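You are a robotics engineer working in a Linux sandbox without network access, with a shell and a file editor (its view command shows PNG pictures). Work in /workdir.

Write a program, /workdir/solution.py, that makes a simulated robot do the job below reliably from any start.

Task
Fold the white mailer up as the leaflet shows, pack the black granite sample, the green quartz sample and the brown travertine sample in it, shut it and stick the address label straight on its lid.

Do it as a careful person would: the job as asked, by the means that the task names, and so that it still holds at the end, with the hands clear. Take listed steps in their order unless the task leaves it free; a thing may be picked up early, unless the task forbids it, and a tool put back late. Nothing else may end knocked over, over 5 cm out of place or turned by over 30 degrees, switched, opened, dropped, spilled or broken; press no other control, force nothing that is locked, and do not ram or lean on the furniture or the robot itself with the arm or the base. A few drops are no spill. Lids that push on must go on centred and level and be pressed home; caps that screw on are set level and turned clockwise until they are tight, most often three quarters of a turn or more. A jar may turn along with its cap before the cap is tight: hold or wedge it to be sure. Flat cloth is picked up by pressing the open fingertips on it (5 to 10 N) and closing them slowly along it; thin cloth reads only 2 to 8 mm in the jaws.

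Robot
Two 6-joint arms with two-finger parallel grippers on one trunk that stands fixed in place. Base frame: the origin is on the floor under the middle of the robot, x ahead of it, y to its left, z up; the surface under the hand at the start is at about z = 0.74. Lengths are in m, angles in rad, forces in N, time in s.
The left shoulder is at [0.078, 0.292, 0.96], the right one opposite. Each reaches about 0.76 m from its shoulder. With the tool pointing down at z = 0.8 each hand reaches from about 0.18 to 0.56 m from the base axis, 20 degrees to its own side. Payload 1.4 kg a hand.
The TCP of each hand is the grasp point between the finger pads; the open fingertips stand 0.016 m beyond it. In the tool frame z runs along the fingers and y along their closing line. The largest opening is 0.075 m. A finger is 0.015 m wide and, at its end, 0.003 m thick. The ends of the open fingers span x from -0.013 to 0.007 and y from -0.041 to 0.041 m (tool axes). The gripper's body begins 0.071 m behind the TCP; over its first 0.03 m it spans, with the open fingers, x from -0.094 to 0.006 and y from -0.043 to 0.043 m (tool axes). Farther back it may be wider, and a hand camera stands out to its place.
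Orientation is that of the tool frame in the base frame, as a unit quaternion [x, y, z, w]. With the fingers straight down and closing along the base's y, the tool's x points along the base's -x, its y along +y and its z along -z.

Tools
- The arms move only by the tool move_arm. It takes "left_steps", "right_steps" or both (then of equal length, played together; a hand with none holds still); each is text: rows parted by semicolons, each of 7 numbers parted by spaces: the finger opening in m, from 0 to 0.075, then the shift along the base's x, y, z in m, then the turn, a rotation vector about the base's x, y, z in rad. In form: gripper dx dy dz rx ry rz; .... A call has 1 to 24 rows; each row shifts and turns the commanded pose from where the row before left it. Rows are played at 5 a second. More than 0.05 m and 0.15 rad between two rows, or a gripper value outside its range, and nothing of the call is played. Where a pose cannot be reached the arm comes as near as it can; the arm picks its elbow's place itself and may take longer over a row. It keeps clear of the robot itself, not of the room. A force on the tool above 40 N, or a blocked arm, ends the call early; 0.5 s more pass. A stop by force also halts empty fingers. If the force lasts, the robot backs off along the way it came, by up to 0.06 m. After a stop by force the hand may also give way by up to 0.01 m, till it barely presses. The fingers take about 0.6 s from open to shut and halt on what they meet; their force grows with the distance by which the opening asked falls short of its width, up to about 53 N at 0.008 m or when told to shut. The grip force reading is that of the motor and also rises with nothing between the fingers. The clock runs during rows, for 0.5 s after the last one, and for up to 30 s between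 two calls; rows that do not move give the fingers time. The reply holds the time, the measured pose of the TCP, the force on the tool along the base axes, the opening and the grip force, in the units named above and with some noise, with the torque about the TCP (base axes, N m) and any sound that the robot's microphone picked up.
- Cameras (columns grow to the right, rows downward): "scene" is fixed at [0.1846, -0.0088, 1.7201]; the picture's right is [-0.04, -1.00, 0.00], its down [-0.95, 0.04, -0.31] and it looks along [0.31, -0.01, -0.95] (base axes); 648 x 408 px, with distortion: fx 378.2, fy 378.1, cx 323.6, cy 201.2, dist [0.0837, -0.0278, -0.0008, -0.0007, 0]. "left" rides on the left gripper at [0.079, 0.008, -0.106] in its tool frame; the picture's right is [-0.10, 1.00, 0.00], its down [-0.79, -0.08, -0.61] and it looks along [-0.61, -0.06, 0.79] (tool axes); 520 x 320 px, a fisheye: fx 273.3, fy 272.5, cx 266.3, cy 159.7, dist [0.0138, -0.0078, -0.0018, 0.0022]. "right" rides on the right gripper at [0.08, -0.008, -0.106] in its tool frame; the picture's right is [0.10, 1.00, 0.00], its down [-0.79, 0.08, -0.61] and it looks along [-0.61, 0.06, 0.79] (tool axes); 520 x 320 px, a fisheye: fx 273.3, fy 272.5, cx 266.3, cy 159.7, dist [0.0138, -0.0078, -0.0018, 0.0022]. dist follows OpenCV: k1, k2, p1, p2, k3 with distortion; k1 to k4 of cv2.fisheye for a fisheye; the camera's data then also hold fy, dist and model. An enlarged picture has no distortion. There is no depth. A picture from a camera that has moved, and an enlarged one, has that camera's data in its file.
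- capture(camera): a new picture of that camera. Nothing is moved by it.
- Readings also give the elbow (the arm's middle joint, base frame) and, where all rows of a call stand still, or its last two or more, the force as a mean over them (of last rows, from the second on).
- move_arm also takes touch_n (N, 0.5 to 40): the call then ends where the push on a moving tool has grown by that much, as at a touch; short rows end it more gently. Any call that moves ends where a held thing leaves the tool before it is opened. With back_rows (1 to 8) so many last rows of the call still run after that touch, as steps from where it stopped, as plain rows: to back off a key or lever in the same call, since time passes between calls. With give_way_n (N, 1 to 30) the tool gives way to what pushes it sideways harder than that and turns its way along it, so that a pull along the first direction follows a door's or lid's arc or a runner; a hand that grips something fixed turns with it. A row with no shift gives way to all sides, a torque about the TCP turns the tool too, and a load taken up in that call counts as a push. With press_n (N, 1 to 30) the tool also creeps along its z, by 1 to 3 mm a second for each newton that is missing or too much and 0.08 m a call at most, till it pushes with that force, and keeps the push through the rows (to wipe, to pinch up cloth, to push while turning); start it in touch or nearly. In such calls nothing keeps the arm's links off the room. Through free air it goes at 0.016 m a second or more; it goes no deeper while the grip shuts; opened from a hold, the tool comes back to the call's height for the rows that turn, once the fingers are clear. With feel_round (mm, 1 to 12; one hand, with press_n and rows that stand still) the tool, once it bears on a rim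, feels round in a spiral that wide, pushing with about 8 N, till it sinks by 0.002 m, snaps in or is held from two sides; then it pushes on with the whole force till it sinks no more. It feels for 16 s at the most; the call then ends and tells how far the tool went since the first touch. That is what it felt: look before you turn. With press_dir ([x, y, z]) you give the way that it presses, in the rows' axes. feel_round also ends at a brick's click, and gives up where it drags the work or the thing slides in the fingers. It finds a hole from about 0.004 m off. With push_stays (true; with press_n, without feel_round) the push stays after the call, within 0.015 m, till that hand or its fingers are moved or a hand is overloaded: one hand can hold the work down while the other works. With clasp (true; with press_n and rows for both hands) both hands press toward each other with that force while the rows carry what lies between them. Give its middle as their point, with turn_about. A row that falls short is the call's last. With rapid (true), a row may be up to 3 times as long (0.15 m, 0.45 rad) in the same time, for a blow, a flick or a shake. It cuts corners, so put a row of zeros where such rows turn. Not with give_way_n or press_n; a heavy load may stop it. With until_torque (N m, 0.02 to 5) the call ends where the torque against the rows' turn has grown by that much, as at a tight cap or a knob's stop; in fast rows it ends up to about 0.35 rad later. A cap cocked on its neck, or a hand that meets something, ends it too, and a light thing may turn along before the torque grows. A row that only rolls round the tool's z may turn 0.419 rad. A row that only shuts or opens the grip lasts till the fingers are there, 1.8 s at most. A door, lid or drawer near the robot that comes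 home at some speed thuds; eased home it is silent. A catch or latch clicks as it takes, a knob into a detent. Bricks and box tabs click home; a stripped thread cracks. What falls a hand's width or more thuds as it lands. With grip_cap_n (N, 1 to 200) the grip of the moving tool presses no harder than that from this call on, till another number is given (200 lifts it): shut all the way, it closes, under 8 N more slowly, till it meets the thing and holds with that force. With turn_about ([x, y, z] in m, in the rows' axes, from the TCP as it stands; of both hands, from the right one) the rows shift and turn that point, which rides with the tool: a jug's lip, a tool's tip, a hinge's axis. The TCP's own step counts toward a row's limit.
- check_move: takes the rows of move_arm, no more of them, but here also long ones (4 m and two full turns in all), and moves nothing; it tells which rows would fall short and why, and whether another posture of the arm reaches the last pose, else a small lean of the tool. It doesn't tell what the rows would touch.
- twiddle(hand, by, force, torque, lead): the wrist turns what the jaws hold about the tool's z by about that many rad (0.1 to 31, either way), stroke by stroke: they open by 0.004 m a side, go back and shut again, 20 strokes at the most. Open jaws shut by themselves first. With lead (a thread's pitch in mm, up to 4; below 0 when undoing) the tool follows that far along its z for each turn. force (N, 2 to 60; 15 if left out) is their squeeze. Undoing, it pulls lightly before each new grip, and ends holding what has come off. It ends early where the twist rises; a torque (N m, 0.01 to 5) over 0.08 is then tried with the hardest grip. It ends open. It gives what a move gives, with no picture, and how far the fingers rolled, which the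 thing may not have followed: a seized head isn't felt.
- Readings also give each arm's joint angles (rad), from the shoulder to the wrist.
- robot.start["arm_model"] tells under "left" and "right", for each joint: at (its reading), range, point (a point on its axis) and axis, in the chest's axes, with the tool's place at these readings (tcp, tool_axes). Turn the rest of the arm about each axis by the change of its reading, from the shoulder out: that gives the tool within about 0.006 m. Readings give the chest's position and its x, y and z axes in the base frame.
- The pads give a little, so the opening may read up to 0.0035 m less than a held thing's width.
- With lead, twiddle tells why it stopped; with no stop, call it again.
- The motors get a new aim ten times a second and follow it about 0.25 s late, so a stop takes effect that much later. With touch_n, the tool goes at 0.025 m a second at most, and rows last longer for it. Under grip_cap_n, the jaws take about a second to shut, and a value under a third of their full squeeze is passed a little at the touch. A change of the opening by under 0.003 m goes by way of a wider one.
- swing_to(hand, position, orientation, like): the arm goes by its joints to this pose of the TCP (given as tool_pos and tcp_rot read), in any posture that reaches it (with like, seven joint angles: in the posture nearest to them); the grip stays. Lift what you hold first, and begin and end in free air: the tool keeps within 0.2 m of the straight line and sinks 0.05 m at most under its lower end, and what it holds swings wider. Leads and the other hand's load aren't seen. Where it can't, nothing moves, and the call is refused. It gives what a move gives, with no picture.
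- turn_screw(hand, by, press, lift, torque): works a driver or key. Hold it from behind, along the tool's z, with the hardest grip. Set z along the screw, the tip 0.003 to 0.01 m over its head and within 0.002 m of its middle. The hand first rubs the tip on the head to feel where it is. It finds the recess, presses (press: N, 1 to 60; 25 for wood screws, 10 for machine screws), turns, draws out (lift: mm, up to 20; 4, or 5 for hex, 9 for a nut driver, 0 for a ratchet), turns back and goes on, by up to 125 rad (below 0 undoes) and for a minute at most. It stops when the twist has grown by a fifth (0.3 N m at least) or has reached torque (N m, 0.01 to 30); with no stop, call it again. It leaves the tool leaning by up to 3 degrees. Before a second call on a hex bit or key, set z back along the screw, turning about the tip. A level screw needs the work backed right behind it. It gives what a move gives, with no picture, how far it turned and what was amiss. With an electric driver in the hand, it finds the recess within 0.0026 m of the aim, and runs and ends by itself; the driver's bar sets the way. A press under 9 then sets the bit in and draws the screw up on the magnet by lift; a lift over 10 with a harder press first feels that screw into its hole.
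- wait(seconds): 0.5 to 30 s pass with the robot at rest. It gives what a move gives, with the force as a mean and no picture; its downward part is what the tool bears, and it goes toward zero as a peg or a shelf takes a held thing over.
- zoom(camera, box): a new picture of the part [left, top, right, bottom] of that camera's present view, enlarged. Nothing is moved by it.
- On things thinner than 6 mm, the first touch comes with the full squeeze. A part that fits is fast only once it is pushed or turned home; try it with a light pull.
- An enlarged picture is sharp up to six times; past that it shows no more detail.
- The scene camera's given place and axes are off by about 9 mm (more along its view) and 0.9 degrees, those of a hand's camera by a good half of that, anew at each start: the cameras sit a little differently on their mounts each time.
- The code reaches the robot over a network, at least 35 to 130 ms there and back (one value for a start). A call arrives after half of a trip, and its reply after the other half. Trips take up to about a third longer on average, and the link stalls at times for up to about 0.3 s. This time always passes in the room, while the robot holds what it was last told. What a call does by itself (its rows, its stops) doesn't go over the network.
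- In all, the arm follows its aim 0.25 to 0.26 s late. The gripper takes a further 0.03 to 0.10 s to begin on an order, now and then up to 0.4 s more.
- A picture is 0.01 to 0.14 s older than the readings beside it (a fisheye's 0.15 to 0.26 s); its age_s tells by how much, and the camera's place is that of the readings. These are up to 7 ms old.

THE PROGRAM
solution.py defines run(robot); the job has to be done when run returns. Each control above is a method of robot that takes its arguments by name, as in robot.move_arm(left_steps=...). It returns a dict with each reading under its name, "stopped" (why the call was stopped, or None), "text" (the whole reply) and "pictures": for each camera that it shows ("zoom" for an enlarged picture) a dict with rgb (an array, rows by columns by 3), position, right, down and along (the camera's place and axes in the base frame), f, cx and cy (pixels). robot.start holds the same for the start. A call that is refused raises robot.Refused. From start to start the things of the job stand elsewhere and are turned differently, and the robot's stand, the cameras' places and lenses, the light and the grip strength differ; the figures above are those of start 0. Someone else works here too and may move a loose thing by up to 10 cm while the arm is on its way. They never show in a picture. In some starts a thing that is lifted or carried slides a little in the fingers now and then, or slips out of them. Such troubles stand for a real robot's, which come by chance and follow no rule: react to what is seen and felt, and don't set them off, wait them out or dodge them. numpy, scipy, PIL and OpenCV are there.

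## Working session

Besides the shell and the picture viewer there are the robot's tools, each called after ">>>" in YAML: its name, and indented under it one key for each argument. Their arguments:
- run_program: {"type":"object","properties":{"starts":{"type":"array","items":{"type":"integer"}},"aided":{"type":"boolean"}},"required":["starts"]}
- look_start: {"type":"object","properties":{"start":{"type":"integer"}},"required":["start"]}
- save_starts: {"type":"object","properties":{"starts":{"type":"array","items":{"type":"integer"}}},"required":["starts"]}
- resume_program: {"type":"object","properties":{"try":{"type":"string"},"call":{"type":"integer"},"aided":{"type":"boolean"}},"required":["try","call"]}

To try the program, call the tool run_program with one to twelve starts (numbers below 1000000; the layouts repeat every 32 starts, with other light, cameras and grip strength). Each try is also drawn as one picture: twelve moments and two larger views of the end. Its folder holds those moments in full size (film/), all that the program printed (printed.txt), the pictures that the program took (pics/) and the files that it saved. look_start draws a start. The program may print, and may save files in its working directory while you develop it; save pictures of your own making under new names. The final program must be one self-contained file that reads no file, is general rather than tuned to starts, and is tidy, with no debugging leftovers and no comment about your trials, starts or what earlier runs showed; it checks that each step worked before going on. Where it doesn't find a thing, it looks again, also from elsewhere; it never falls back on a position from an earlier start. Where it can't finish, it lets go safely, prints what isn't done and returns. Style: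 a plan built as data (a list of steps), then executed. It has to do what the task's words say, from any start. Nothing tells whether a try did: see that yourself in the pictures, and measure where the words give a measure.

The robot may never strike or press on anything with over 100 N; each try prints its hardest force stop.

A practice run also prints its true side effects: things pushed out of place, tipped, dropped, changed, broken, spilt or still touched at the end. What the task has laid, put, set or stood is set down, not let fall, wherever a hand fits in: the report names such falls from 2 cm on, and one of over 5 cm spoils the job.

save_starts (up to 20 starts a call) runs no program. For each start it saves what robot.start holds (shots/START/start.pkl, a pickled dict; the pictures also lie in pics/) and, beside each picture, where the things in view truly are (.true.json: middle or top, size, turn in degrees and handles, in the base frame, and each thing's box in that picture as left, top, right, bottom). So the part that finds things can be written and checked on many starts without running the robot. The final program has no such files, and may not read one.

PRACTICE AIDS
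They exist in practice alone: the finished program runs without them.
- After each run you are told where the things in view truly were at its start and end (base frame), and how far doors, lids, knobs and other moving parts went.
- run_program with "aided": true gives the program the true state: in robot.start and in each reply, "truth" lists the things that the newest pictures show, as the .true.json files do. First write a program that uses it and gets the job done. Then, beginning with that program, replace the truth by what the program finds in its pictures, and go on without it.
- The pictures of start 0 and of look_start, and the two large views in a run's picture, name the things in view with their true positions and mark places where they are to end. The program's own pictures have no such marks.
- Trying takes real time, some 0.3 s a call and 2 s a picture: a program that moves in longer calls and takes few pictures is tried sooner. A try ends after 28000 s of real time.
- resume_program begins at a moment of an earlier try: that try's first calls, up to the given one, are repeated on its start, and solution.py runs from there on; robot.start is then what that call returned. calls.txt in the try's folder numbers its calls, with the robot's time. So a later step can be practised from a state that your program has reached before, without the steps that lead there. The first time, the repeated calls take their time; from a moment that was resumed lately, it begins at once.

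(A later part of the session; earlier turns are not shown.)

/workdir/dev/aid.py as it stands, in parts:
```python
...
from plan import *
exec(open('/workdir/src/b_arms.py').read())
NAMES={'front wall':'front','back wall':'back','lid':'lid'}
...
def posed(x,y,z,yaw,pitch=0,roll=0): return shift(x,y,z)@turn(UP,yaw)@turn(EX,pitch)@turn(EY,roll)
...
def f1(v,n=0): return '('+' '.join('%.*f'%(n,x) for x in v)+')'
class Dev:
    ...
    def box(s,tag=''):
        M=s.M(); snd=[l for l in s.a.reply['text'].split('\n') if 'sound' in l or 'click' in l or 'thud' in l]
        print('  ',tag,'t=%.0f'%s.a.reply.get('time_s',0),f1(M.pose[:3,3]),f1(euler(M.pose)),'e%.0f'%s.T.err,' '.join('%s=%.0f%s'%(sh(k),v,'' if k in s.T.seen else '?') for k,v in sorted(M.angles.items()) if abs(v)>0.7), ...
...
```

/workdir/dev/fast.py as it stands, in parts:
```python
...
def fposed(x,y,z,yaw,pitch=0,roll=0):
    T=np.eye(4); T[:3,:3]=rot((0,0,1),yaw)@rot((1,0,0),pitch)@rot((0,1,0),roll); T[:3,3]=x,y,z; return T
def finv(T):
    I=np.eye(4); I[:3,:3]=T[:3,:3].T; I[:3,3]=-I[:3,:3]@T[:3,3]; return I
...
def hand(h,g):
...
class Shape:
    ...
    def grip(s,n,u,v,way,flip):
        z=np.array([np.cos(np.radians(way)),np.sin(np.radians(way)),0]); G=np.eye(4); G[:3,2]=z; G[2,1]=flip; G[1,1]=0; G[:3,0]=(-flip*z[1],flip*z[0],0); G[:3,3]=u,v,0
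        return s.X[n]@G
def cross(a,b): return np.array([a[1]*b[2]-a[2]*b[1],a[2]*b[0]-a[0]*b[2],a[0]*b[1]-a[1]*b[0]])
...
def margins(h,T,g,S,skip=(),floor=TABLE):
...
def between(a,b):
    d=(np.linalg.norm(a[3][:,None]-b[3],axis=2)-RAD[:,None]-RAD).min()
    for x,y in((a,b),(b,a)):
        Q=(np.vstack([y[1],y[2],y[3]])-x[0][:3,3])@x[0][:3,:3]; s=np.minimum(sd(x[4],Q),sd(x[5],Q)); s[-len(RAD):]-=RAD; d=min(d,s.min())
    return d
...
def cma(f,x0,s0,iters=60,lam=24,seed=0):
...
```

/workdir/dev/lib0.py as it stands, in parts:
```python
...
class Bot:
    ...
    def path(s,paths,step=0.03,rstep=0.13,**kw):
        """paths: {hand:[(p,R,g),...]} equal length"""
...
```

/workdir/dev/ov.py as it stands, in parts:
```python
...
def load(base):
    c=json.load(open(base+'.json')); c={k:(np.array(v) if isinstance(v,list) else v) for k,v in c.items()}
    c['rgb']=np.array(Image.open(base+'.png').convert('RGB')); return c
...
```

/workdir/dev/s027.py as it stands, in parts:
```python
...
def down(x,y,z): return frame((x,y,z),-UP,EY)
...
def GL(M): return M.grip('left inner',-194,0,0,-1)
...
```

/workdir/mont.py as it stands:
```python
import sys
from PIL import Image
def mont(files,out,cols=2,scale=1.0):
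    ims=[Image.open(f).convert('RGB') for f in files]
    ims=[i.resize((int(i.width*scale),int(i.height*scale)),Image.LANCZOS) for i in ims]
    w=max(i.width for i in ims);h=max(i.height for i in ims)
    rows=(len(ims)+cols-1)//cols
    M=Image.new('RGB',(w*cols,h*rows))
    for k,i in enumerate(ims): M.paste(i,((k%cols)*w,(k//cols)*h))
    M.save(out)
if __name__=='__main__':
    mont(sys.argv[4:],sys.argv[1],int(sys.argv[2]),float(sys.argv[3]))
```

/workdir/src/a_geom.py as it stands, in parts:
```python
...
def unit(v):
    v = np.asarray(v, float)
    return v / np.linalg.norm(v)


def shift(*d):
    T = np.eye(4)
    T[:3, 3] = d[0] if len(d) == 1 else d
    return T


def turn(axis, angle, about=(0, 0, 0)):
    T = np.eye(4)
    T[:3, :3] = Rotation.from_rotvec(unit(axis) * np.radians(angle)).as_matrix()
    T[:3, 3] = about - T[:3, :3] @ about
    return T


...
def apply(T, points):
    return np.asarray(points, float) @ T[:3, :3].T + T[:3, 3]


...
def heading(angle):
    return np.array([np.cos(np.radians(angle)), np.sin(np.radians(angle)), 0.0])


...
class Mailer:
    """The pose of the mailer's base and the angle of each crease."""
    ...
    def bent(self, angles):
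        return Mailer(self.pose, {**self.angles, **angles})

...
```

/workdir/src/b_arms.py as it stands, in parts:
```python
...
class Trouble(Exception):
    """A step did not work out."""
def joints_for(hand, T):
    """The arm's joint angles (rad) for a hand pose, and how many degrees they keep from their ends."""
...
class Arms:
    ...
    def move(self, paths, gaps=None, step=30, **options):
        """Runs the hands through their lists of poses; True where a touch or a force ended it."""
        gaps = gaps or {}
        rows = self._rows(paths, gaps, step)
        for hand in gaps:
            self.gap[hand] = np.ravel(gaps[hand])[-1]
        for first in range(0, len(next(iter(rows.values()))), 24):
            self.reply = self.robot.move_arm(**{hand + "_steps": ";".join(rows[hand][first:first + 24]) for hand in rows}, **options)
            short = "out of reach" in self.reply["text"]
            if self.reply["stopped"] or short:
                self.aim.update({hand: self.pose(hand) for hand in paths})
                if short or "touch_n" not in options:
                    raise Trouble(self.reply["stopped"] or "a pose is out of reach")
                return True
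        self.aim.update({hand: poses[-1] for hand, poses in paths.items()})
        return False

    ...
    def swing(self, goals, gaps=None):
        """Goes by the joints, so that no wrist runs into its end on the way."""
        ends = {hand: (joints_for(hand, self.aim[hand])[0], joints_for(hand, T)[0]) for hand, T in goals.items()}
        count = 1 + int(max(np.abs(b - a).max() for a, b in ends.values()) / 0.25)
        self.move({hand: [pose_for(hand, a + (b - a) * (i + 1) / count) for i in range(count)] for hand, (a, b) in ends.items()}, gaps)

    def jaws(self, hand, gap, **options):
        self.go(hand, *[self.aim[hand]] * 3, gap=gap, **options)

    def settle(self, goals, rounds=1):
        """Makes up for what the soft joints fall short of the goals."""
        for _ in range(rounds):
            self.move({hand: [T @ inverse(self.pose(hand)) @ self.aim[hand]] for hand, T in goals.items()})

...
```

>>> resume_program:
  try: "027_start12"
  call: 25
  aided: true

```text
start 12: the program crashed; ended at 82 s after 10 calls; force stops 0; side effects: sample box front is still touched; sample box left inner is still touched; picture: runs/029_start12/film.png
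truly, at the start (base frame, m): white mailer middle [0.388, -0.075, 0.741], turned -77.0 degrees; black granite sample middle [0.343, 0.238, 0.748], turned 100.0 degrees; white mailer inside top [0.392, -0.074, 0.743], turned -77.0 degrees; green quartz sample middle [0.49, 0.26, 0.748], turned -29.0 degrees; brown travertine sample middle [0.6, 0.201, 0.748], turned 55.0 degrees; address label middle [0.621, -0.328, 0.8], turned -96.0 degrees; white mailer front wall middle [0.299, -0.095, 0.741], turned to -0.0 degrees (shut 90.0, open 0.0); white mailer left inner wall middle [0.342, 0.122, 0.741], turned to 0.0 degrees (shut 90.0, open 0.0); white mailer left wall top middle [0.351, 0.083, 0.741], turned to 0.0 degrees (shut 90.0, open 0.0); white mailer right front ear middle [0.323, -0.197, 0.741], turned to -0.0 degrees (shut 90.0, open 0.0); white mailer left front ear middle [0.277, 0.006, 0.741], turned to -0.0 degrees (shut 90.0, open 0.0); white mailer left outer wall middle [0.361, 0.043, 0.741], turned to -0.0 degrees (shut 90.0, open 0.0); white mailer right outer wall middle [0.415, -0.193, 0.741], turned to -0.0 degrees (shut 90.0, open 0.0); white mailer left back ear middle [0.452, 0.047, 0.741], turned to 0.0 degrees (shut 90.0, open 0.0); white mailer back wall middle [0.477, -0.054, 0.741], turned to -0.0 degrees (shut 90.0, open 0.0); white mailer right wall top middle [0.424, -0.233, 0.741], turned to 0.0 degrees (shut 90.0, open 0.0)
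truly, at the end (base frame, m): white mailer middle [0.439, -0.019, 0.921], turned -54.0 degrees; black granite sample middle [0.343, 0.238, 0.748], turned 100.0 degrees; white mailer inside top [0.44, -0.019, 0.925], turned -54.0 degrees; green quartz sample middle [0.49, 0.26, 0.748], turned -29.0 degrees; brown travertine sample middle [0.6, 0.201, 0.748], turned 55.0 degrees; address label middle [0.621, -0.328, 0.8], turned -96.0 degrees; white mailer left inner wall middle [0.331, 0.138, 0.986], turned to -9.2 degrees (shut 90.0, open 0.0); white mailer left wall top middle [0.347, 0.102, 0.978], turned to -7.0 degrees (shut 90.0, open 0.0); white mailer front wall middle [0.407, -0.038, 0.912], turned to 135.2 degrees (shut 90.0, open 0.0); white mailer right front ear middle [0.464, -0.117, 0.875], turned to -1.4 degrees (shut 90.0, open 0.0); white mailer left outer wall middle [0.371, 0.072, 0.963], turned to 2.5 degrees (shut 90.0, open 0.0); white mailer right outer wall middle [0.507, -0.11, 0.879], turned to -1.5 degrees (shut 90.0, open 0.0); white mailer right back ear middle [0.55, -0.09, 0.958], turned to 0.5 degrees (shut 90.0, open 0.0); white mailer back wall middle [0.494, -0.011, 0.994], turned to -0.8 degrees (shut 90.0, open 0.0); white mailer left front ear middle [0.348, 0.041, 0.946], turned to -3.3 degrees (shut 90.0, open 0.0); white mailer right wall top middle [0.53, -0.14, 0.865], turned to 1.0 degrees (shut 90.0, open 0.0)
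truly, parts that move: white mailer front wall turns from 90 (shut) to 0 (open) degrees: -0 at the start, -0 to 138.7 on the way, 135.2 at the end; white mailer left inner wall turns from 90 (shut) to 0 (open) degrees: 0 at the start, -9.2 to 0 on the way, -9.2 at the end; white mailer left wall top turns from 90 (shut) to 0 (open) degrees: 0 at the start, -7.9 to 0 on the way, -7 at the end; white mailer right front ear turns from 90 (shut) to 0 (open) degrees: -0 at the start, -3.3 to -0 on the way, -1.4 at the end; white mailer left front ear turns from 90 (shut) to 0 (open) degrees: -0 at the start, -3.7 to -0 on the way, -3.3 at the end; white mailer left outer wall turns from 90 (shut) to 0 (open) degrees: -0 at the start, -3.7 to 2.5 on the way, 2.5 at the end; white mailer right outer wall turns from 90 (shut) to 0 (open) degrees: -0 at the start, -1.7 to -0 on the way, -1.5 at the end; white mailer left back ear turns from 90 (shut) to 0 (open) degrees: 0 at the start, 0 to 0 on the way, 0 at the end
Traceback (most recent call last):
  File "solution.py", line 12, in run
    to(peak,'peak'); D.hand(R)
    ~~^^^^^^^^^^^^^
  File "solution.py", line 9, in to
    a.go(R,*[GR(now+(ang-now)*(i+1)/n) for i in range(n)],step=20); D.box(tag+' %d'%ang)
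    ~~~~^^^^^^^^^^^^^^^^^^^^^^^^^^^^^^^^^^^^^^^^^^^^^^^^^^^^^^^^^^
  File "<string>", line 99, in go
  File "<string>", line 93, in move
aid.Trouble: a pose is out of reach
```

```bash
cd /workdir; R=$(ls -d runs/* | tail -1); cat $R/log.txt
```

```text
   start t=50 (436 -30 946) (-77 55 24) e0 back=-1 front=132 LI=-5 LT=-4 RT=1
   peak 132 t=51 (433 -31 945) (-77 55 23) e1 back=-1 front=133 LFE=-2 LI=-5 LO=2 LT=-4 RT=1
 R (436 -95 928) d (5 1 -9) (-0 -2 2) F (-0 -0 1) g2.2
   back 74 t=65 (433 -30 940) (-79 55 27) e1 back=-1? front=77 LFE=-2 LI=-6 LO=1 LT=-5 RI=1 RT=1
   open t=66 (445 -17 932) (-79 55 35) e1 back=-1? front=77 LFE=-2 LI=-8 LO=-4 LT=-8 RI=1 RT=1
   peak 146 t=71 (437 -21 924) (-80 51 33) e1 back=-1 front=139 LFE=-4 LI=-8 LT=-7 RFE=-3 RI=1? RO=-2 RT=1
 R (443 -84 929) d (4 7 -9) (1 -1 2) F (-6 1 -1) g3.5
   back 82 t=75 (444 -17 926) (-83 55 36) e1 back=-1? front=87 LFE=-1 LI=-9 LO=1 LT=-8 RFE=-1 RI=1? RO=-2 RT=1
   open t=77 (444 -17 926) (-83 55 38) e1 back=-1? front=79 LFE=-1 LI=-7 LO=-3 LT=-7 RFE=-1 RI=1? RO=-2 RT=1
```

```bash
cd /workdir
cat > /tmp/t.py <<'EOF'
import sys; sys.path.insert(0,'/workdir/dev')
from s027 import *
def hinged(x,y,h,yaw,slope,p): return shift(x,y,TABLE+h)@turn(UP,yaw)@turn(EY,slope)@turn(EX,p)@shift(0,-54,0)
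for p,h in ((-40,200),(-55,100),(-90,60),(-110,50),(-125,45),(-135,45)):
    print(p)
    for slope in (4,8,12):
        s=''
        for yaw in (-75,-80,-85,-90,-95,-100):
            m=Mailer(hinged(410,-63,h,yaw,slope,p)); q,mg=joints_for(L,GL(m)); s+=' %4d:%4.0f %s'%(yaw,mg,f1(np.degrees(q[3:])))
        print('  ',slope,s)
EOF
python3 /tmp/t.py; python3 -c "
import pickle;d=pickle.load(open('/workdir/shots/12/start.pkl','rb'))
for j in d['arm_model']['left']['joints'] if isinstance(d['arm_model']['left'],dict) and 'joints' in d['arm_model']['left'] else [d['arm_model']['left']]: print(j)"
```

```text
-40
   4   -75:   2 (-64 -74 -116)  -80:   8 (-48 -80 -106)  -85:   3 (-9 -85 -79)  -90:   2 (69 -86 -13)  -95: -18 (106 -82 19) -100: -35 (123 -78 30)
   8   -75:  13 (-37 -72 -105)  -80:  10 (-18 -78 -91)  -85:   7 (14 -81 -65)  -90:   6 (57 -82 -30)  -95:  -1 (89 -80 -2) -100: -22 (110 -77 13)
   12   -75:  19 (-16 -69 -97)  -80:  14 (1 -74 -82)  -85:  11 (25 -77 -62)  -90:  10 (54 -78 -37)  -95:   8 (80 -77 -15) -100: -13 (101 -74 0)
-55
   4   -75: -13 (-97 -74 -131)  -80:  -3 (-76 -80 -121)  -85:   3 (-32 -85 -94)  -90:   2 (52 -86 -29)  -95:  -5 (93 -82 4) -100: -24 (112 -78 15)
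   8   -75:  -2 (-72 -72 -120)  -80:  10 (-47 -78 -106)  -85:   7 (-9 -81 -80)  -90:   6 (38 -82 -45)  -95:   8 (73 -80 -17) -100:  -8 (96 -77 -2)
   12   -75:   7 (-50 -69 -111)  -80:  14 (-27 -74 -97)  -85:  11 (2 -77 -77)  -90:  10 (34 -78 -52)  -95:  11 (63 -77 -31) -100:   3 (85 -75 -15)
-90
   4   -75: -48 (-103 -74 -166)  -80: -38 (-82 -80 -156)  -85: -10 (-38 -85 -128)  -90:   2 (47 -86 -64)  -95:  -2 (90 -82 -31) -100: -22 (110 -78 -20)
   8   -75: -36 (-81 -72 -154)  -80: -22 (-55 -78 -140)  -85:   3 (-16 -81 -115)  -90:   6 (32 -82 -80)  -95:   8 (69 -80 -53) -100:  -5 (93 -77 -37)
   12   -75: -28 (-61 -69 -146)  -80: -14 (-36 -74 -132)  -85:   6 (-6 -77 -112)  -90:  10 (27 -78 -88)  -95:  11 (57 -77 -66) -100:   8 (80 -75 -51)
-110
   4   -75: -57 (-104 -74 175)  -80: -57 (-83 -80 -175)  -85: -30 (-39 -85 -148)  -90:   2 (46 -86 -85)  -95:  -2 (90 -82 -52) -100: -23 (111 -79 -40)
   8   -75: -56 (-82 -72 -174)  -80: -42 (-56 -78 -160)  -85: -17 (-17 -81 -135)  -90:   6 (31 -82 -100)  -95:   8 (68 -80 -73) -100:  -5 (93 -77 -57)
   12   -75: -48 (-62 -69 -166)  -80: -33 (-38 -74 -151)  -85: -13 (-7 -77 -131)  -90:  10 (26 -78 -108)  -95:  11 (56 -77 -86) -100:   8 (80 -75 -71)
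-125
   4   -75: -42 (-104 -75 160)  -80: -52 (-83 -81 170)  -85: -45 (-39 -85 -163)  -90:   2 (46 -86 -100)  -95:  -1 (89 -82 -67) -100: -23 (111 -79 -55)
   8   -75: -54 (-82 -73 172)  -80: -56 (-56 -78 -174)  -85: -32 (-18 -81 -150)  -90:   3 (30 -82 -115)  -95:   8 (68 -80 -88) -100:  -5 (93 -77 -73)
   12   -75: -62 (-63 -70 180)  -80: -48 (-38 -74 -166)  -85: -28 (-8 -77 -146)  -90:  -4 (26 -78 -122)  -95:  11 (56 -77 -101) -100:   9 (79 -75 -86)
-135
   4   -75: -32 (-104 -75 150)  -80: -42 (-83 -81 160)  -85: -54 (-39 -85 -172)  -90:   2 (46 -86 -109)  -95:  -2 (90 -82 -77) -100: -23 (111 -79 -65)
   8   -75: -44 (-82 -73 162)  -80: -58 (-56 -78 176)  -85: -41 (-17 -81 -159)  -90:  -7 (31 -82 -125)  -95:   8 (68 -80 -98) -100:  -5 (93 -77 -83)
   12   -75: -52 (-63 -70 170)  -80: -58 (-38 -74 -176)  -85: -38 (-7 -77 -156)  -90: -14 (26 -78 -132)  -95:   7 (56 -77 -111) -100:   8 (80 -75 -96)
{'at': [0.38048, 0.38223, 0.0, 1.47934, 1.27618, 1.57307, 0.37839], 'range': [[-2.58309, 3.01942], [-1.53589, 2.05949], [0.0, 0.0], [0.03491, 3.05433], [-1.53589, 1.53589], [0.03491, 3.10669], [-2.05949, 2.05949]], 'point': [[0.06, 0.3, -0.0409], [0.0786, 0.2925, 0.0], [0.0786, 0.2925, 0.0], [0.17, 0.256, 0.245], [0.4039, 0.1624, 0.2322], [0.4408, 0.1477, 0.1584], [0.4043, 0.1624, 0.1229]], 'axis': [[0.0, 0.0, -1.0], [0.3714, 0.9285, 0.0], [0.0, 0.0, 0.0], [0.3714, 0.9285, 0.0], [0.3714, 0.9285, 0.0], [0.9285, -0.3714, 0.0039], [-0.0044, -0.0007, 1.0]], 'slides': [False, False, False, False, False, False, False], 'tcp': [0.3609, 0.1625, -0.0083], 'tool_axes': [[-1.0, 0.0021, -0.0044], [0.0021, 1.0, 0.0007], [0.0044, 0.0007, -1.0]]}
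```

```bash
cd /workdir && cat > dev/s030.py <<'EOF'
import sys; sys.path.insert(0,'/workdir/dev')
from s027 import *
def hinged(x,y,h,yaw,slope,p): return shift(x,y,TABLE+h)@turn(UP,yaw)@turn(EY,slope)@turn(EX,p)@shift(0,-54,0)
def back(D):
    a=D.a
    def G(x,h,yaw,slope,p,c): return GL(Mailer(hinged(x,-63,h,yaw,slope,p),{'left outer':c*.5,'left top':c,'left inner':c}))
    a.swing({L:G(430,215,-88,8,-40,-7),R:down(250,-380,960)}); D.box('start'); D.r.capture(camera='scene')
    for x in ((420,150,-90,8,-47,-2),(410,100,-92,8,-55,2),(400,70,-93,8,-75,2),(400,55,-94,8,-95,0),(400,45,-94,8,-115,0),(400,45,-94,8,-135,0),(400,45,-94,8,-145,0)):
        a.go(L,G(*x),step=20); D.box(str(x)); D.hand(L); print(f1(np.degrees(a.reply['left_joint angles'])))
    D.r.capture(camera='scene')
    for x in ((400,50,-94,8,-115,0),(400,60,-94,8,-90,0),(400,90,-92,8,-70,-3),(400,140,-88,10,-30,-8),(420,140,-80,10,0,-9)):
        a.go(L,G(*x),step=20); D.box(str(x))
    D.r.capture(camera='scene')
EOF
cat > solution.py <<'EOF'
import sys; sys.path.insert(0,'/workdir/dev')
from s030 import *
def run(robot):
    D=Dev(robot); a=D.a; D.T.M=Mailer(posed(436,-30,946,-77,55,24)); a.gap[L]=0; a.gap[R]=0
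    M=D.M(); D.box('start'); a.aim[R]=shift(0,0,10)@a.aim[R]
    def GR(ang): return shift(0,0,10)@M.bent({'front':ang}).grip('front',56,-94,90,-1)
    a.go(R,*[GR(x) for x in (120,105,90,80)],step=20); a.jaws(R,75); a.go(R,a.aim[R]@shift(0,0,-70)); D.box('free')
    a.swing({R:down(250,-380,960)})
    back(D)
EOF
```

```text
(no output)
```

>>> resume_program:
  try: "027_start12"
  call: 25
  aided: true

```text
start 12: the program crashed; ended at 65 s after 5 calls; force stops 0; side effects: sample box left inner is still touched; picture: runs/030_start12/film.png
truly, at the start (base frame, m): white mailer middle [0.388, -0.075, 0.741], turned -77.0 degrees; black granite sample middle [0.343, 0.238, 0.748], turned 100.0 degrees; white mailer inside top [0.392, -0.074, 0.743], turned -77.0 degrees; green quartz sample middle [0.49, 0.26, 0.748], turned -29.0 degrees; brown travertine sample middle [0.6, 0.201, 0.748], turned 55.0 degrees; address label middle [0.621, -0.328, 0.8], turned -96.0 degrees; white mailer front wall middle [0.299, -0.095, 0.741], turned to -0.0 degrees (shut 90.0, open 0.0); white mailer left inner wall middle [0.342, 0.122, 0.741], turned to 0.0 degrees (shut 90.0, open 0.0); white mailer left wall top middle [0.351, 0.083, 0.741], turned to 0.0 degrees (shut 90.0, open 0.0); white mailer right front ear middle [0.323, -0.197, 0.741], turned to -0.0 degrees (shut 90.0, open 0.0); white mailer left front ear middle [0.277, 0.006, 0.741], turned to -0.0 degrees (shut 90.0, open 0.0); white mailer left outer wall middle [0.361, 0.043, 0.741], turned to -0.0 degrees (shut 90.0, open 0.0); white mailer right outer wall middle [0.415, -0.193, 0.741], turned to -0.0 degrees (shut 90.0, open 0.0); white mailer left back ear middle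 [0.452, 0.047, 0.741], turned to 0.0 degrees (shut 90.0, open 0.0); white mailer back wall middle [0.477, -0.054, 0.741], turned to -0.0 degrees (shut 90.0, open 0.0); white mailer right wall top middle [0.424, -0.233, 0.741], turned to 0.0 degrees (shut 90.0, open 0.0)
truly, at the end (base frame, m): white mailer middle [0.406, -0.059, 0.953], turned -82.0 degrees; black granite sample middle [0.343, 0.238, 0.748], turned 100.0 degrees; white mailer inside top [0.41, -0.059, 0.954], turned -82.0 degrees; green quartz sample middle [0.49, 0.26, 0.748], turned -29.0 degrees; brown travertine sample middle [0.6, 0.201, 0.748], turned 55.0 degrees; address label middle [0.621, -0.328, 0.8], turned -96.0 degrees; white mailer left inner wall middle [0.371, 0.125, 1.019], turned to -13.0 degrees (shut 90.0, open 0.0); white mailer left wall top middle [0.383, 0.086, 1.02], turned to -12.4 degrees (shut 90.0, open 0.0); white mailer left outer wall middle [0.389, 0.049, 1.006], turned to -6.1 degrees (shut 90.0, open 0.0); white mailer left back ear middle [0.477, 0.056, 0.978], turned to 0.0 degrees (shut 90.0, open 0.0); white mailer left front ear middle [0.339, 0.001, 1.046], turned to -1.5 degrees (shut 90.0, open 0.0); white mailer left lid wing middle [0.561, 0.077, 0.952], turned to -0.0 degrees (shut 90.0, open 0.0); white mailer back wall middle [0.491, -0.035, 0.93], turned to -0.8 degrees (shut 90.0, open 0.0); white mailer front wall middle [0.352, -0.091, 0.999], turned to 65.0 degrees (shut 90.0, open 0.0); white mailer right front ear middle [0.365, -0.182, 0.95], turned to 0.0 degrees (shut 90.0, open 0.0); white mailer right inner wall middle [0.431, -0.237, 0.861], turned to 1.1 degrees (shut 90.0, open 0.0)
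truly, parts that move: white mailer front wall turns from 90 (shut) to 0 (open) degrees: -0 at the start, -0 to 131.6 on the way, 65 at the end; white mailer left inner wall turns from 90 (shut) to 0 (open) degrees: 0 at the start, -13 to 0 on the way, -13 at the end; white mailer left wall top turns from 90 (shut) to 0 (open) degrees: 0 at the start, -12.4 to 0 on the way, -12.4 at the end; white mailer right front ear turns from 90 (shut) to 0 (open) degrees: -0 at the start, -0 to -0 on the way, 0 at the end; white mailer left front ear turns from 90 (shut) to 0 (open) degrees: -0 at the start, -1.5 to -0 on the way, -1.5 at the end; white mailer left outer wall turns from 90 (shut) to 0 (open) degrees: -0 at the start, -6.1 to 0.8 on the way, -6.1 at the end; white mailer right outer wall turns from 90 (shut) to 0 (open) degrees: -0 at the start, -0.1 to -0 on the way, -0.1 at the end; white mailer left back ear turns from 90 (shut) to 0 (open) degrees: 0 at the start, 0 to 0 on the way, 0 at the end
Traceback (most recent call last):
  File "solution.py", line 9, in run
    back(D)
    ~~~~^^^
  File "/workdir/dev/s030.py", line 7, in back
    a.swing({L:G(430,215,-88,8,-40,-7),R:down(250,-380,960)}); D.box('start'); D.r.capture(camera='scene')
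    ~~~~~~~^^^^^^^^^^^^^^^^^^^^^^^^^^^^^^^^^^^^^^^^^^^^^^^^^^
  File "<string>", line 105, in swing
  File "<string>", line 93, in move
aid.Trouble: a pose is out of reach
```

```bash
cd /workdir; R=$(ls -d runs/* | tail -1); cat $R/log.txt; python3 mont.py /tmp/m.png 3 0.8 $(ls $R/pics/*scene.png | tail -3)
```

```text
   start t=50 (436 -30 946) (-77 55 24) e0 back=-1 front=132 LI=-5 LT=-4 RT=1
   free t=56 (443 -20 935) (-79 56 34) e0 back=-1? front=65 LFE=-2 LI=-7 LO=-3 LT=-7 RT=1ls: cannot access 'runs/030_start12/pics/*scene.png': No such file or directory
Traceback (most recent call last):
  File "/workdir/mont.py", line 12, in <module>
    mont(sys.argv[4:],sys.argv[1],int(sys.argv[2]),float(sys.argv[3]))
    ~~~~^^^^^^^^^^^^^^^^^^^^^^^^^^^^^^^^^^^^^^^^^^^^^^^^^^^^^^^^^^^^^^
  File "/workdir/mont.py", line 6, in mont
    w=max(i.width for i in ims);h=max(i.height for i in ims)
ValueError: max() iterable argument is empty
```

```bash
cd /workdir && python3 - <<'EOF'
import re
s=open('src/b_arms.py').read()
s=s.replace('raise Trouble(self.reply["stopped"] or "a pose is out of reach")','raise Trouble(self.reply["stopped"] or self.reply["text"].split("\\n")[0])')
open('src/b_arms.py','w').write(s)
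s=open('dev/aid.py').read()
s+='''
def guarded(f):
    def run(robot):
        D=Dev(robot)
        try: f(D)
        except Trouble as e:
            print('TROUBLE',e); print(D.a.reply['text'][:900]); D.box('end')
            import traceback; print(''.join(traceback.format_tb(e.__traceback__)[1:3])[-600:])
    return run
'''
open('dev/aid.py','w').write(s)
EOF
cat > /tmp/t.py <<'EOF'
import sys; sys.path.insert(0,'/workdir/dev')
from s030 import *
def G(x,h,yaw,slope,p,c): return GL(Mailer(hinged(x,-63,h,yaw,slope,p),{'left outer':c*.5,'left top':c,'left inner':c}))
for x in ((430,215,-88,8,-40,-7),(430,235,-85,20,-40,-7),(420,150,-90,8,-47,-2),(410,100,-92,8,-55,2),(400,70,-93,8,-75,2),(400,55,-94,8,-95,0)):
    q,m=joints_for(L,G(*x)); print(x,np.degrees(q),m,G(*x)[:3,3],G(*x)[:3,2].round(2))
EOF
python3 /tmp/t.py
```

```text
(430, 215, -88, 8, -40, -7) [   0.7805   35.8678  143.5096 -113.3972  -76.4485 -153.1747] -35.174657074345276 [ 372.7845  122.3669 1005.1216] [ 0.23 -0.97  0.1 ]
(430, 235, -85, 20, -40, -7) [  -1.7534   -2.4184  140.5622  -28.4524  -70.9952 -108.7282] 9.271767645899544 [ 364.4264  104.6609 1062.9579] [ 0.28 -0.95 -0.11]
(420, 150, -90, 8, -47, -2) [  1.643   27.7396 124.8999   3.5572 -84.9975 -70.4823] 3.0025103874949366 [380.106  123.8837 953.2588] [ 0.06 -0.99 -0.08]
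(410, 100, -92, 8, -55, 2) [  0.8403  48.7159  94.4137  69.3664 -77.1103 -22.5209] 10.889669519677923 [388.9514 123.3394 913.1663] [-0.11 -0.98 -0.19]
(400, 70, -93, 8, -75, 2) [  0.8175  57.1904  89.5158  76.1702 -77.3102 -32.1514] 10.689836203513778 [399.7466 121.8385 889.7082] [-0.14 -0.98 -0.16]
(400, 55, -94, 8, -95, 0) [  1.1381  55.9349  96.0923  60.4793 -80.5011 -62.134 ] 7.49885497677262 [417.5738 120.8472 875.2706] [-0.07 -0.99 -0.14]
```

```bash
cd /workdir && cat > dev/s030.py <<'EOF'
import sys; sys.path.insert(0,'/workdir/dev')
from s027 import *
def hinged(x,y,h,yaw,slope,p): return shift(x,y,TABLE+h)@turn(UP,yaw)@turn(EY,slope)@turn(EX,p)@shift(0,-54,0)
def back(D,hold=20):
    a=D.a
    def G(x,h,yaw,slope,p): return GL(Mailer(hinged(x,-63,h,yaw,slope,p)))
    a.swing({L:G(450,270,-86,20,-45),R:down(250,-380,960)}); D.box('start'); D.r.capture(camera='scene')
    for x in ((435,170,-89,16,-50),(410,100,-91,12,-58),(400,70,-93,10,-75),(400,55,-94,8,-95),(400,45,-94,8,-115),(400,45,-94,8,-135),(400,45,-94,8,-145)):
        a.go(L,G(*x),step=20); D.box(str(x)); D.hand(L); print(f1(np.degrees(a.reply['left_joint angles'])))
    D.r.capture(camera='scene'); D.r.wait(seconds=hold)
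    for x in ((400,50,-94,8,-115),(400,60,-94,10,-90),(400,110,-92,14,-70),(420,180,-86,20,-30),(420,180,-80,20,0)):
        a.go(L,G(*x),step=20); D.box(str(x))
    D.r.capture(camera='scene')
EOF
cat > solution.py <<'EOF'
import sys; sys.path.insert(0,'/workdir/dev')
from s030 import *
@guarded
def run(D):
    a=D.a; D.T.M=Mailer(posed(436,-30,946,-77,55,24)); a.gap[L]=0; a.gap[R]=0
    M=D.M(); D.box('start'); a.aim[R]=shift(0,0,10)@a.aim[R]; D.r.wait(seconds=30)
    def GR(ang): return shift(0,0,10)@M.bent({'front':ang}).grip('front',56,-94,90,-1)
    a.go(R,*[GR(x) for x in (120,105,90)],step=20); a.jaws(R,75); D.box('open'); a.go(R,a.aim[R]@shift(0,0,-70)); D.box('free')
    a.swing({R:down(250,-380,960)})
    back(D)
EOF
```

```text
(no output)
```

>>> resume_program:
  try: "027_start12"
  call: 25
  aided: true

```text
start 12: the program ran to its end; ended at 134 s after 22 calls; force stops 0; side effects: sample box left inner is still touched; picture: runs/031_start12/film.png
truly, at the start (base frame, m): white mailer middle [0.388, -0.075, 0.741], turned -77.0 degrees; black granite sample middle [0.343, 0.238, 0.748], turned 100.0 degrees; white mailer inside top [0.392, -0.074, 0.743], turned -77.0 degrees; green quartz sample middle [0.49, 0.26, 0.748], turned -29.0 degrees; brown travertine sample middle [0.6, 0.201, 0.748], turned 55.0 degrees; address label middle [0.621, -0.328, 0.8], turned -96.0 degrees; white mailer front wall middle [0.299, -0.095, 0.741], turned to -0.0 degrees (shut 90.0, open 0.0); white mailer left inner wall middle [0.342, 0.122, 0.741], turned to 0.0 degrees (shut 90.0, open 0.0); white mailer left wall top middle [0.351, 0.083, 0.741], turned to 0.0 degrees (shut 90.0, open 0.0); white mailer right front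 ear middle [0.323, -0.197, 0.741], turned to -0.0 degrees (shut 90.0, open 0.0); white mailer left front ear middle [0.277, 0.006, 0.741], turned to -0.0 degrees (shut 90.0, open 0.0); white mailer left outer wall middle [0.361, 0.043, 0.741], turned to -0.0 degrees (shut 90.0, open 0.0); white mailer right outer wall middle [0.415, -0.193, 0.741], turned to -0.0 degrees (shut 90.0, open 0.0); white mailer left back ear middle [0.452, 0.047, 0.741], turned to 0.0 degrees (shut 90.0, open 0.0); white mailer back wall middle [0.477, -0.054, 0.741], turned to -0.0 degrees (shut 90.0, open 0.0); white mailer right wall top middle [0.424, -0.233, 0.741], turned to 0.0 degrees (shut 90.0, open 0.0)
truly, at the end (base frame, m): white mailer middle [0.363, -0.049, 0.883], turned -80.0 degrees; black granite sample middle [0.343, 0.238, 0.748], turned 100.0 degrees; white mailer inside top [0.367, -0.049, 0.884], turned -80.0 degrees; green quartz sample middle [0.49, 0.26, 0.748], turned -29.0 degrees; brown travertine sample middle [0.6, 0.201, 0.748], turned 55.0 degrees; address label middle [0.621, -0.328, 0.8], turned -96.0 degrees; white mailer left inner wall middle [0.334, 0.118, 0.991], turned to -7.3 degrees (shut 90.0, open 0.0); white mailer left wall top middle [0.34, 0.081, 0.977], turned to -7.0 degrees (shut 90.0, open 0.0); white mailer left outer wall middle [0.346, 0.047, 0.954], turned to -3.5 degrees (shut 90.0, open 0.0); white mailer left front ear middle [0.29, 0.001, 0.973], turned to -1.3 degrees (shut 90.0, open 0.0); white mailer left back ear middle [0.423, 0.026, 0.971], turned to -1.5 degrees (shut 90.0, open 0.0); white mailer left lid wing middle [0.475, -0.018, 1.032], turned to -0.0 degrees (shut 90.0, open 0.0); white mailer front wall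 middle [0.305, -0.081, 0.911], turned to 76.7 degrees (shut 90.0, open 0.0); white mailer back wall middle [0.438, -0.057, 0.91], turned to 59.8 degrees (shut 90.0, open 0.0); white mailer right front ear middle [0.319, -0.162, 0.847], turned to 0.0 degrees (shut 90.0, open 0.0); white mailer lid middle [0.489, -0.096, 0.972], turned to 0.5 degrees (shut 90.0, open 0.0)
truly, parts that move: white mailer front wall turns from 90 (shut) to 0 (open) degrees: -0 at the start, -0 to 131.8 on the way, 76.7 at the end; white mailer left inner wall turns from 90 (shut) to 0 (open) degrees: 0 at the start, -9.2 to 5.4 on the way, -7.3 at the end; white mailer left wall top turns from 90 (shut) to 0 (open) degrees: 0 at the start, -8.9 to 5.4 on the way, -7 at the end; white mailer right front ear turns from 90 (shut) to 0 (open) degrees: -0 at the start, -0 to -0 on the way, 0 at the end; white mailer left front ear turns from 90 (shut) to 0 (open) degrees: -0 at the start, -1.5 to -0 on the way, -1.3 at the end; white mailer left outer wall turns from 90 (shut) to 0 (open) degrees: -0 at the start, -4.9 to 2.4 on the way, -3.5 at the end; white mailer right outer wall turns from 90 (shut) to 0 (open) degrees: -0 at the start, -0 to -0 on the way, -0 at the end; white mailer left back ear turns from 90 (shut) to 0 (open) degrees: 0 at the start, -1.6 to 0 on the way, -1.5 at the end
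```

```bash
cd /workdir; R=$(ls -d runs/* | tail -1); cat $R/log.txt; python3 mont.py /tmp/m.png 3 0.8 $(ls $R/pics/*scene.png | tail -3)
```

```text
   start t=50 (436 -30 946) (-77 55 24) e0 back=-1 front=132 LI=-5 LT=-4 RT=1
   open t=85 (446 -16 932) (-79 55 36) e1 back=-1 front=77 LFE=-2 LI=-8 LO=-4 LT=-8 RT=1
   free t=86 (446 -16 932) (-79 55 36) e0 back=-1? front=77 LFE=-2 LI=-8 LO=-4 LT=-8 RT=1
   start t=94 (375 -53 1011) (-68 -40 50) e1 back=-1? front=77 LFE=-2 LI=-9 LO=-5 LT=-9 RI=1 RT=1
   (435, 170, -89, 16, -50) t=96 (401 -74 956) (-72 -45 23) e1 back=3 front=77 LFE=-1 RI=1 RT=1
 L (399 110 1007) d (2 -1 3) (0 -3 0) F (-0 -1 1) g2.2
(1 22 0 106 42 16 57)
   (410, 100, -91, 12, -58) t=97 (415 -72 922) (-77 -52 3) e1 back=11 front=77 LFE=-1 LI=5 LO=2 LT=5 RI=1 RT=1
 L (387 117 931) d (2 -1 6) (-1 -4 0) F (-2 -2 2) g2.2
(-1 35 0 112 36 11 51)
   (400, 70, -93, 10, -75) t=99 (425 -70 888) (-70 -68 11) e1 back=35 front=77 LFE=-1 LI=5 LO=2 LT=5 lid=13 RI=1 RT=1?
 L (399 119 900) d (3 -0 5) (-1 -5 0) F (-3 -3 3) g2.2
(-1 45 0 106 44 10 54)
   (400, 55, -94, 8, -95) t=100 (442 -68 861) (-1 -83 81) e1 back=64 front=77 LFE=-1 LI=4 LO=2 LT=4 lid=13 RI=1 RT=1?
 L (419 121 880) d (2 -0 4) (-0 -4 0) F (-2 -2 2) g2.2
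(-1 54 0 98 55 9 64)
   (400, 45, -94, 8, -115) t=102 (459 -68 840) (69 -69 150) e1 back=92 flap=4 front=77 LBE=-1 LFE=-1 LI=3 LO=2 LT=4 lid=10 RI=1? RT=1?
 L (438 120 866) d (3 -0 6) (-0 -5 0) F (-1 -0 1) g2.2
(-1 57 0 95 56 9 82)
   (400, 45, -94, 8, -135) t=103 (469 -67 828) (80 -50 162) e1 back=114 flap=3 front=77 LBE=-2 LFE=-1 LI=3 LO=2 LT=3 lid=9 RI=1? RT=1?
 L (456 121 857) d (4 0 8) (-1 -5 0) F (-1 -1 2) g2.2
(-1 58 0 94 58 9 101)
   (400, 45, -94, 8, -145) t=104 (466 -67 824) (82 -39 167) e1 back=124 flap=3 front=77 LBE=-2 LFE=-1 LO=2 lid=8 RI=1? RT=1?
 L (461 121 849) d (4 0 7) (-0 -4 0) F (-1 -0 1) g2.2
(-1 58 0 94 57 9 112)
   (400, 50, -94, 8, -115) t=126 (440 -68 842) (69 -66 158) e1 back=98 flap=3? front=77 LBE=-2 LFE=-1 LI=1 LO=1 lid=4 RI=1 RT=1?
   (400, 60, -94, 10, -90) t=128 (414 -69 858) (-14 -80 76) e1 back=73 flap=3? front=77 LBE=-2 LFE=-1 LI=1 LT=1 lid=2 RI=1 RT=1?
   (400, 110, -92, 14, -70) t=130 (361 -65 893) (-61 -64 45) e1 back=73? flap=3? front=77 LBE=-2 LFE=-1 LI=-5 LO=-2 LT=-5 lid=2? RI=1 RT=1
   (420, 180, -86, 20, -30) t=132 (349 -49 908) (-76 -27 44) e1 back=60 flap=3? front=77 LBE=-2 LFE=-1 LI=-9 LO=-5 LT=-8 lid=2? RI=1 RT=1?
   (420, 180, -80, 20, 0) t=134 (363 -49 883) (-81 1 37) e1 back=60 flap=3? front=77 LBE=-2 LFE=-1 LI=-7 LO=-4 LT=-7 RI=1? RT=1?
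```

```bash
cd /workdir
cd dev && python3 lay.py
```

```text
(no output)
```

View /tmp/m.png

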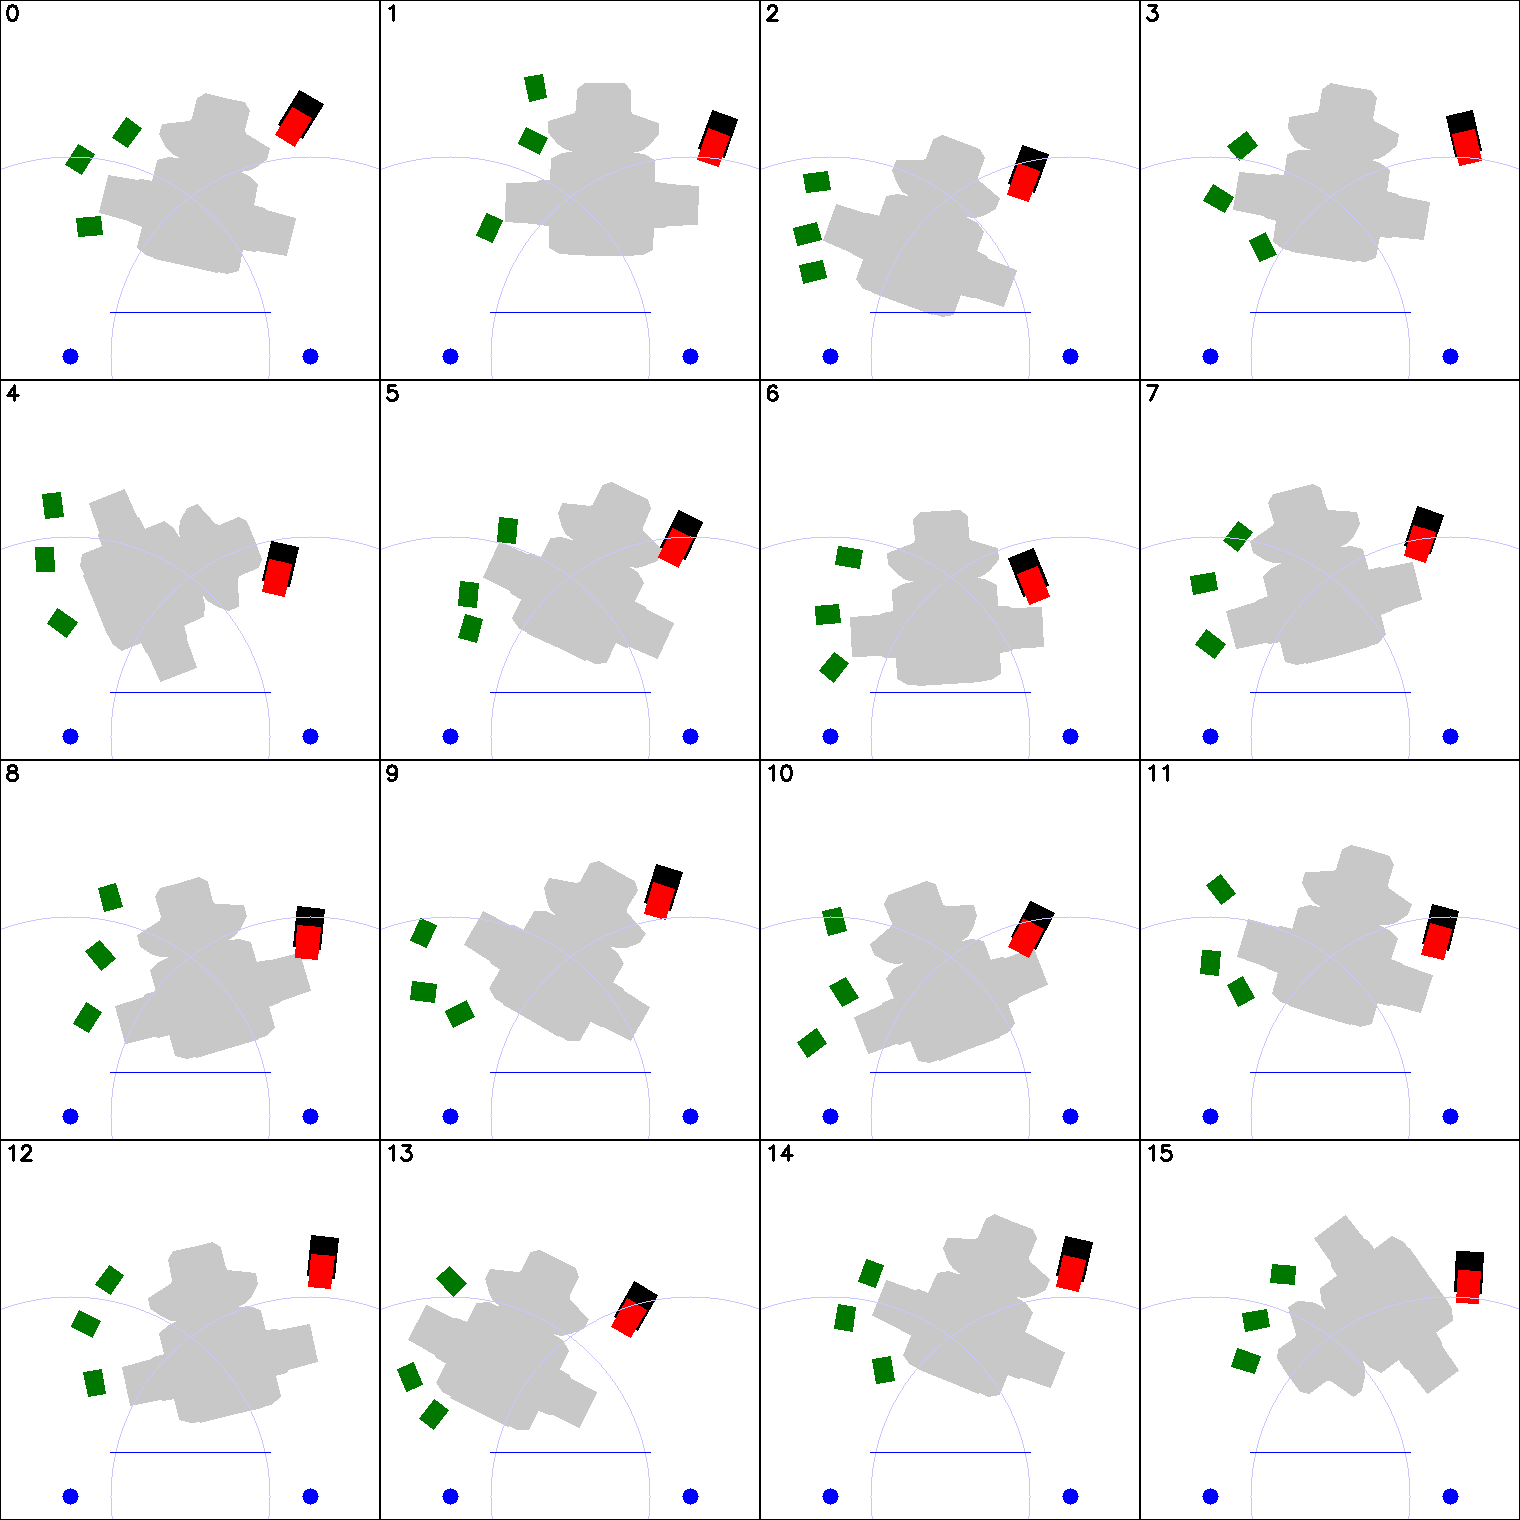

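```bash
cd /workdir && cat > /tmp/o4.py <<'EOF'
import sys; sys.path.insert(0,'/workdir/dev')
from fast import *
import fast
def tool(at,out,fwd,spin):
    """box frame, right side: lean outward (+u), lean toward lid (+v), camera direction spin from -v toward +u"""
    z=-unit([np.tan(np.radians(out)),np.tan(np.radians(fwd)),1]); cam=heading(spin-90)
    T=np.eye(4); x=unit(cam-z*(cam@z)); T[:3,:3]=np.column_stack([x,cross(z,x),z]); T[:3,3]=at; return T
def mirror(T):
    X=np.diag([-1,1,1,1.])@T; X[:3,1]*=-1; return X
def bare(h,g):
    (FE,FV),B=hand(h,g); return FV
B=fposed(380,0,741.5,-90)
def ev(x,end,A0,H):
    W={}; n='right %s ear'%end; j=-1 if end=='front' else 1
    def add(p,m):
        for k,v in m.items(): W[p+k]=min(W.get(p+k,1e9),v)
    for a in (0,25,50,75,100,125,150):
        o=[np.interp(a,(0,75,150),x[i::3]) for i in range(3)]; A={**A0,n:a}; S=Shape(B,A)
        tip=(finv(B)@S.X[n]@[118,j*72,-5,1])[:3]; T=B@tool(tip,*o)
        m,d=margins(R,T,0,S,(n,)); ml,dl=margins(L,H,0,S,('base',)); m['other']=between(d,dl)
        FV=hand(R,0)[0][1]; far=FV[FV[:,2]<-20]; P=apply(T,far); Q=apply(finv(S.X[n]),P)
        m['ear']=min((-Q[:,2]/-far[:,2]).min()*50+5,20); m['ftab']=apply(T,FV)[:,2].min()-TABLE
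        add('R',m)
    return W
WANT=dict(joint=20,floor=25,chest=25,body=20,fing=12,other=30,ear=10,ftab=6)
def cost(W): return sum((max(0,WANT[k[1:]]-v)/WANT[k[1:]]**.5)**2 for k,v in W.items())
if __name__=='__main__':
    H=B@mirror(tool((35,0,1.5),35,0,70)); S=Shape(B,{'front':78,'back':70}); print('holder',margins(L,H,0,S,('base',))[0])
    end=sys.argv[1]
    for x0 in ([20,0,-70]*3,[40,0,70]*3,[25,-20,0]*3):
        f=lambda x:cost(ev(x,end,{'front':80,'back':75},H))+2e-4*np.sum(np.diff(x.reshape(3,3),axis=0)**2)
        v,x=cma(f,x0,[12,15,25]*3,iters=40,lam=14); W=ev(x,end,{'front':80,'back':75},H)
        print(end,'%.1f'%v,*[f1(r) for r in x.reshape(3,3)],' '.join('%s=%.0f'%(k,w) for k,w in W.items() if w<WANT[k[1:]]-1),flush=True)
EOF
export OMP_NUM_THREADS=1; time (python3 /tmp/o4.py front > /tmp/a.txt & python3 /tmp/o4.py back > /tmp/b.txt; wait); cat /tmp/a.txt /tmp/b.txt
```

```text
holder {'joint': np.float64(50.1449170436531), 'floor': np.float64(42.352664403472204), 'chest': np.float64(166.82596254119278), 'body': np.float64(8.12542379529149), 'fing': np.float64(23.396696578584894)}
front 20.0 (15 -37 -83) (27 -23 -37) (35 -12 4) Rjoint=8 Rchest=18 Rbody=14 Rear=1
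front 11.9 (30 -28 91) (58 -13 105) (38 -11 23) Rjoint=17 Rfloor=19 Rbody=14 Rfing=10 Rother=26 Rear=3
front 53.1 (28 -46 45) (42 -52 -7) (33 -7 -2) Rjoint=11 Rfloor=14 Rchest=7 Rbody=15 Rear=-7
holder {'joint': np.float64(50.1449170436531), 'floor': np.float64(42.352664403472204), 'chest': np.float64(166.82596254119278), 'body': np.float64(8.12542379529149), 'fing': np.float64(23.396696578584894)}
back 11.0 (47 21 3) (42 -20 -62) (32 -32 -75) Rjoint=17 Rfloor=17 Rbody=14 Rear=3
back 34.9 (62 26 8) (56 -53 21) (43 -22 83) Rjoint=17 Rfloor=5 Rbody=11 Rother=14 Rear=3
back 10.1 (47 21 5) (49 -22 -39) (42 -43 -56) Rjoint=18 Rfloor=18 Rbody=14 Rear=3
real	0m23.993s
user	0m47.419s
sys	0m0.151s
```

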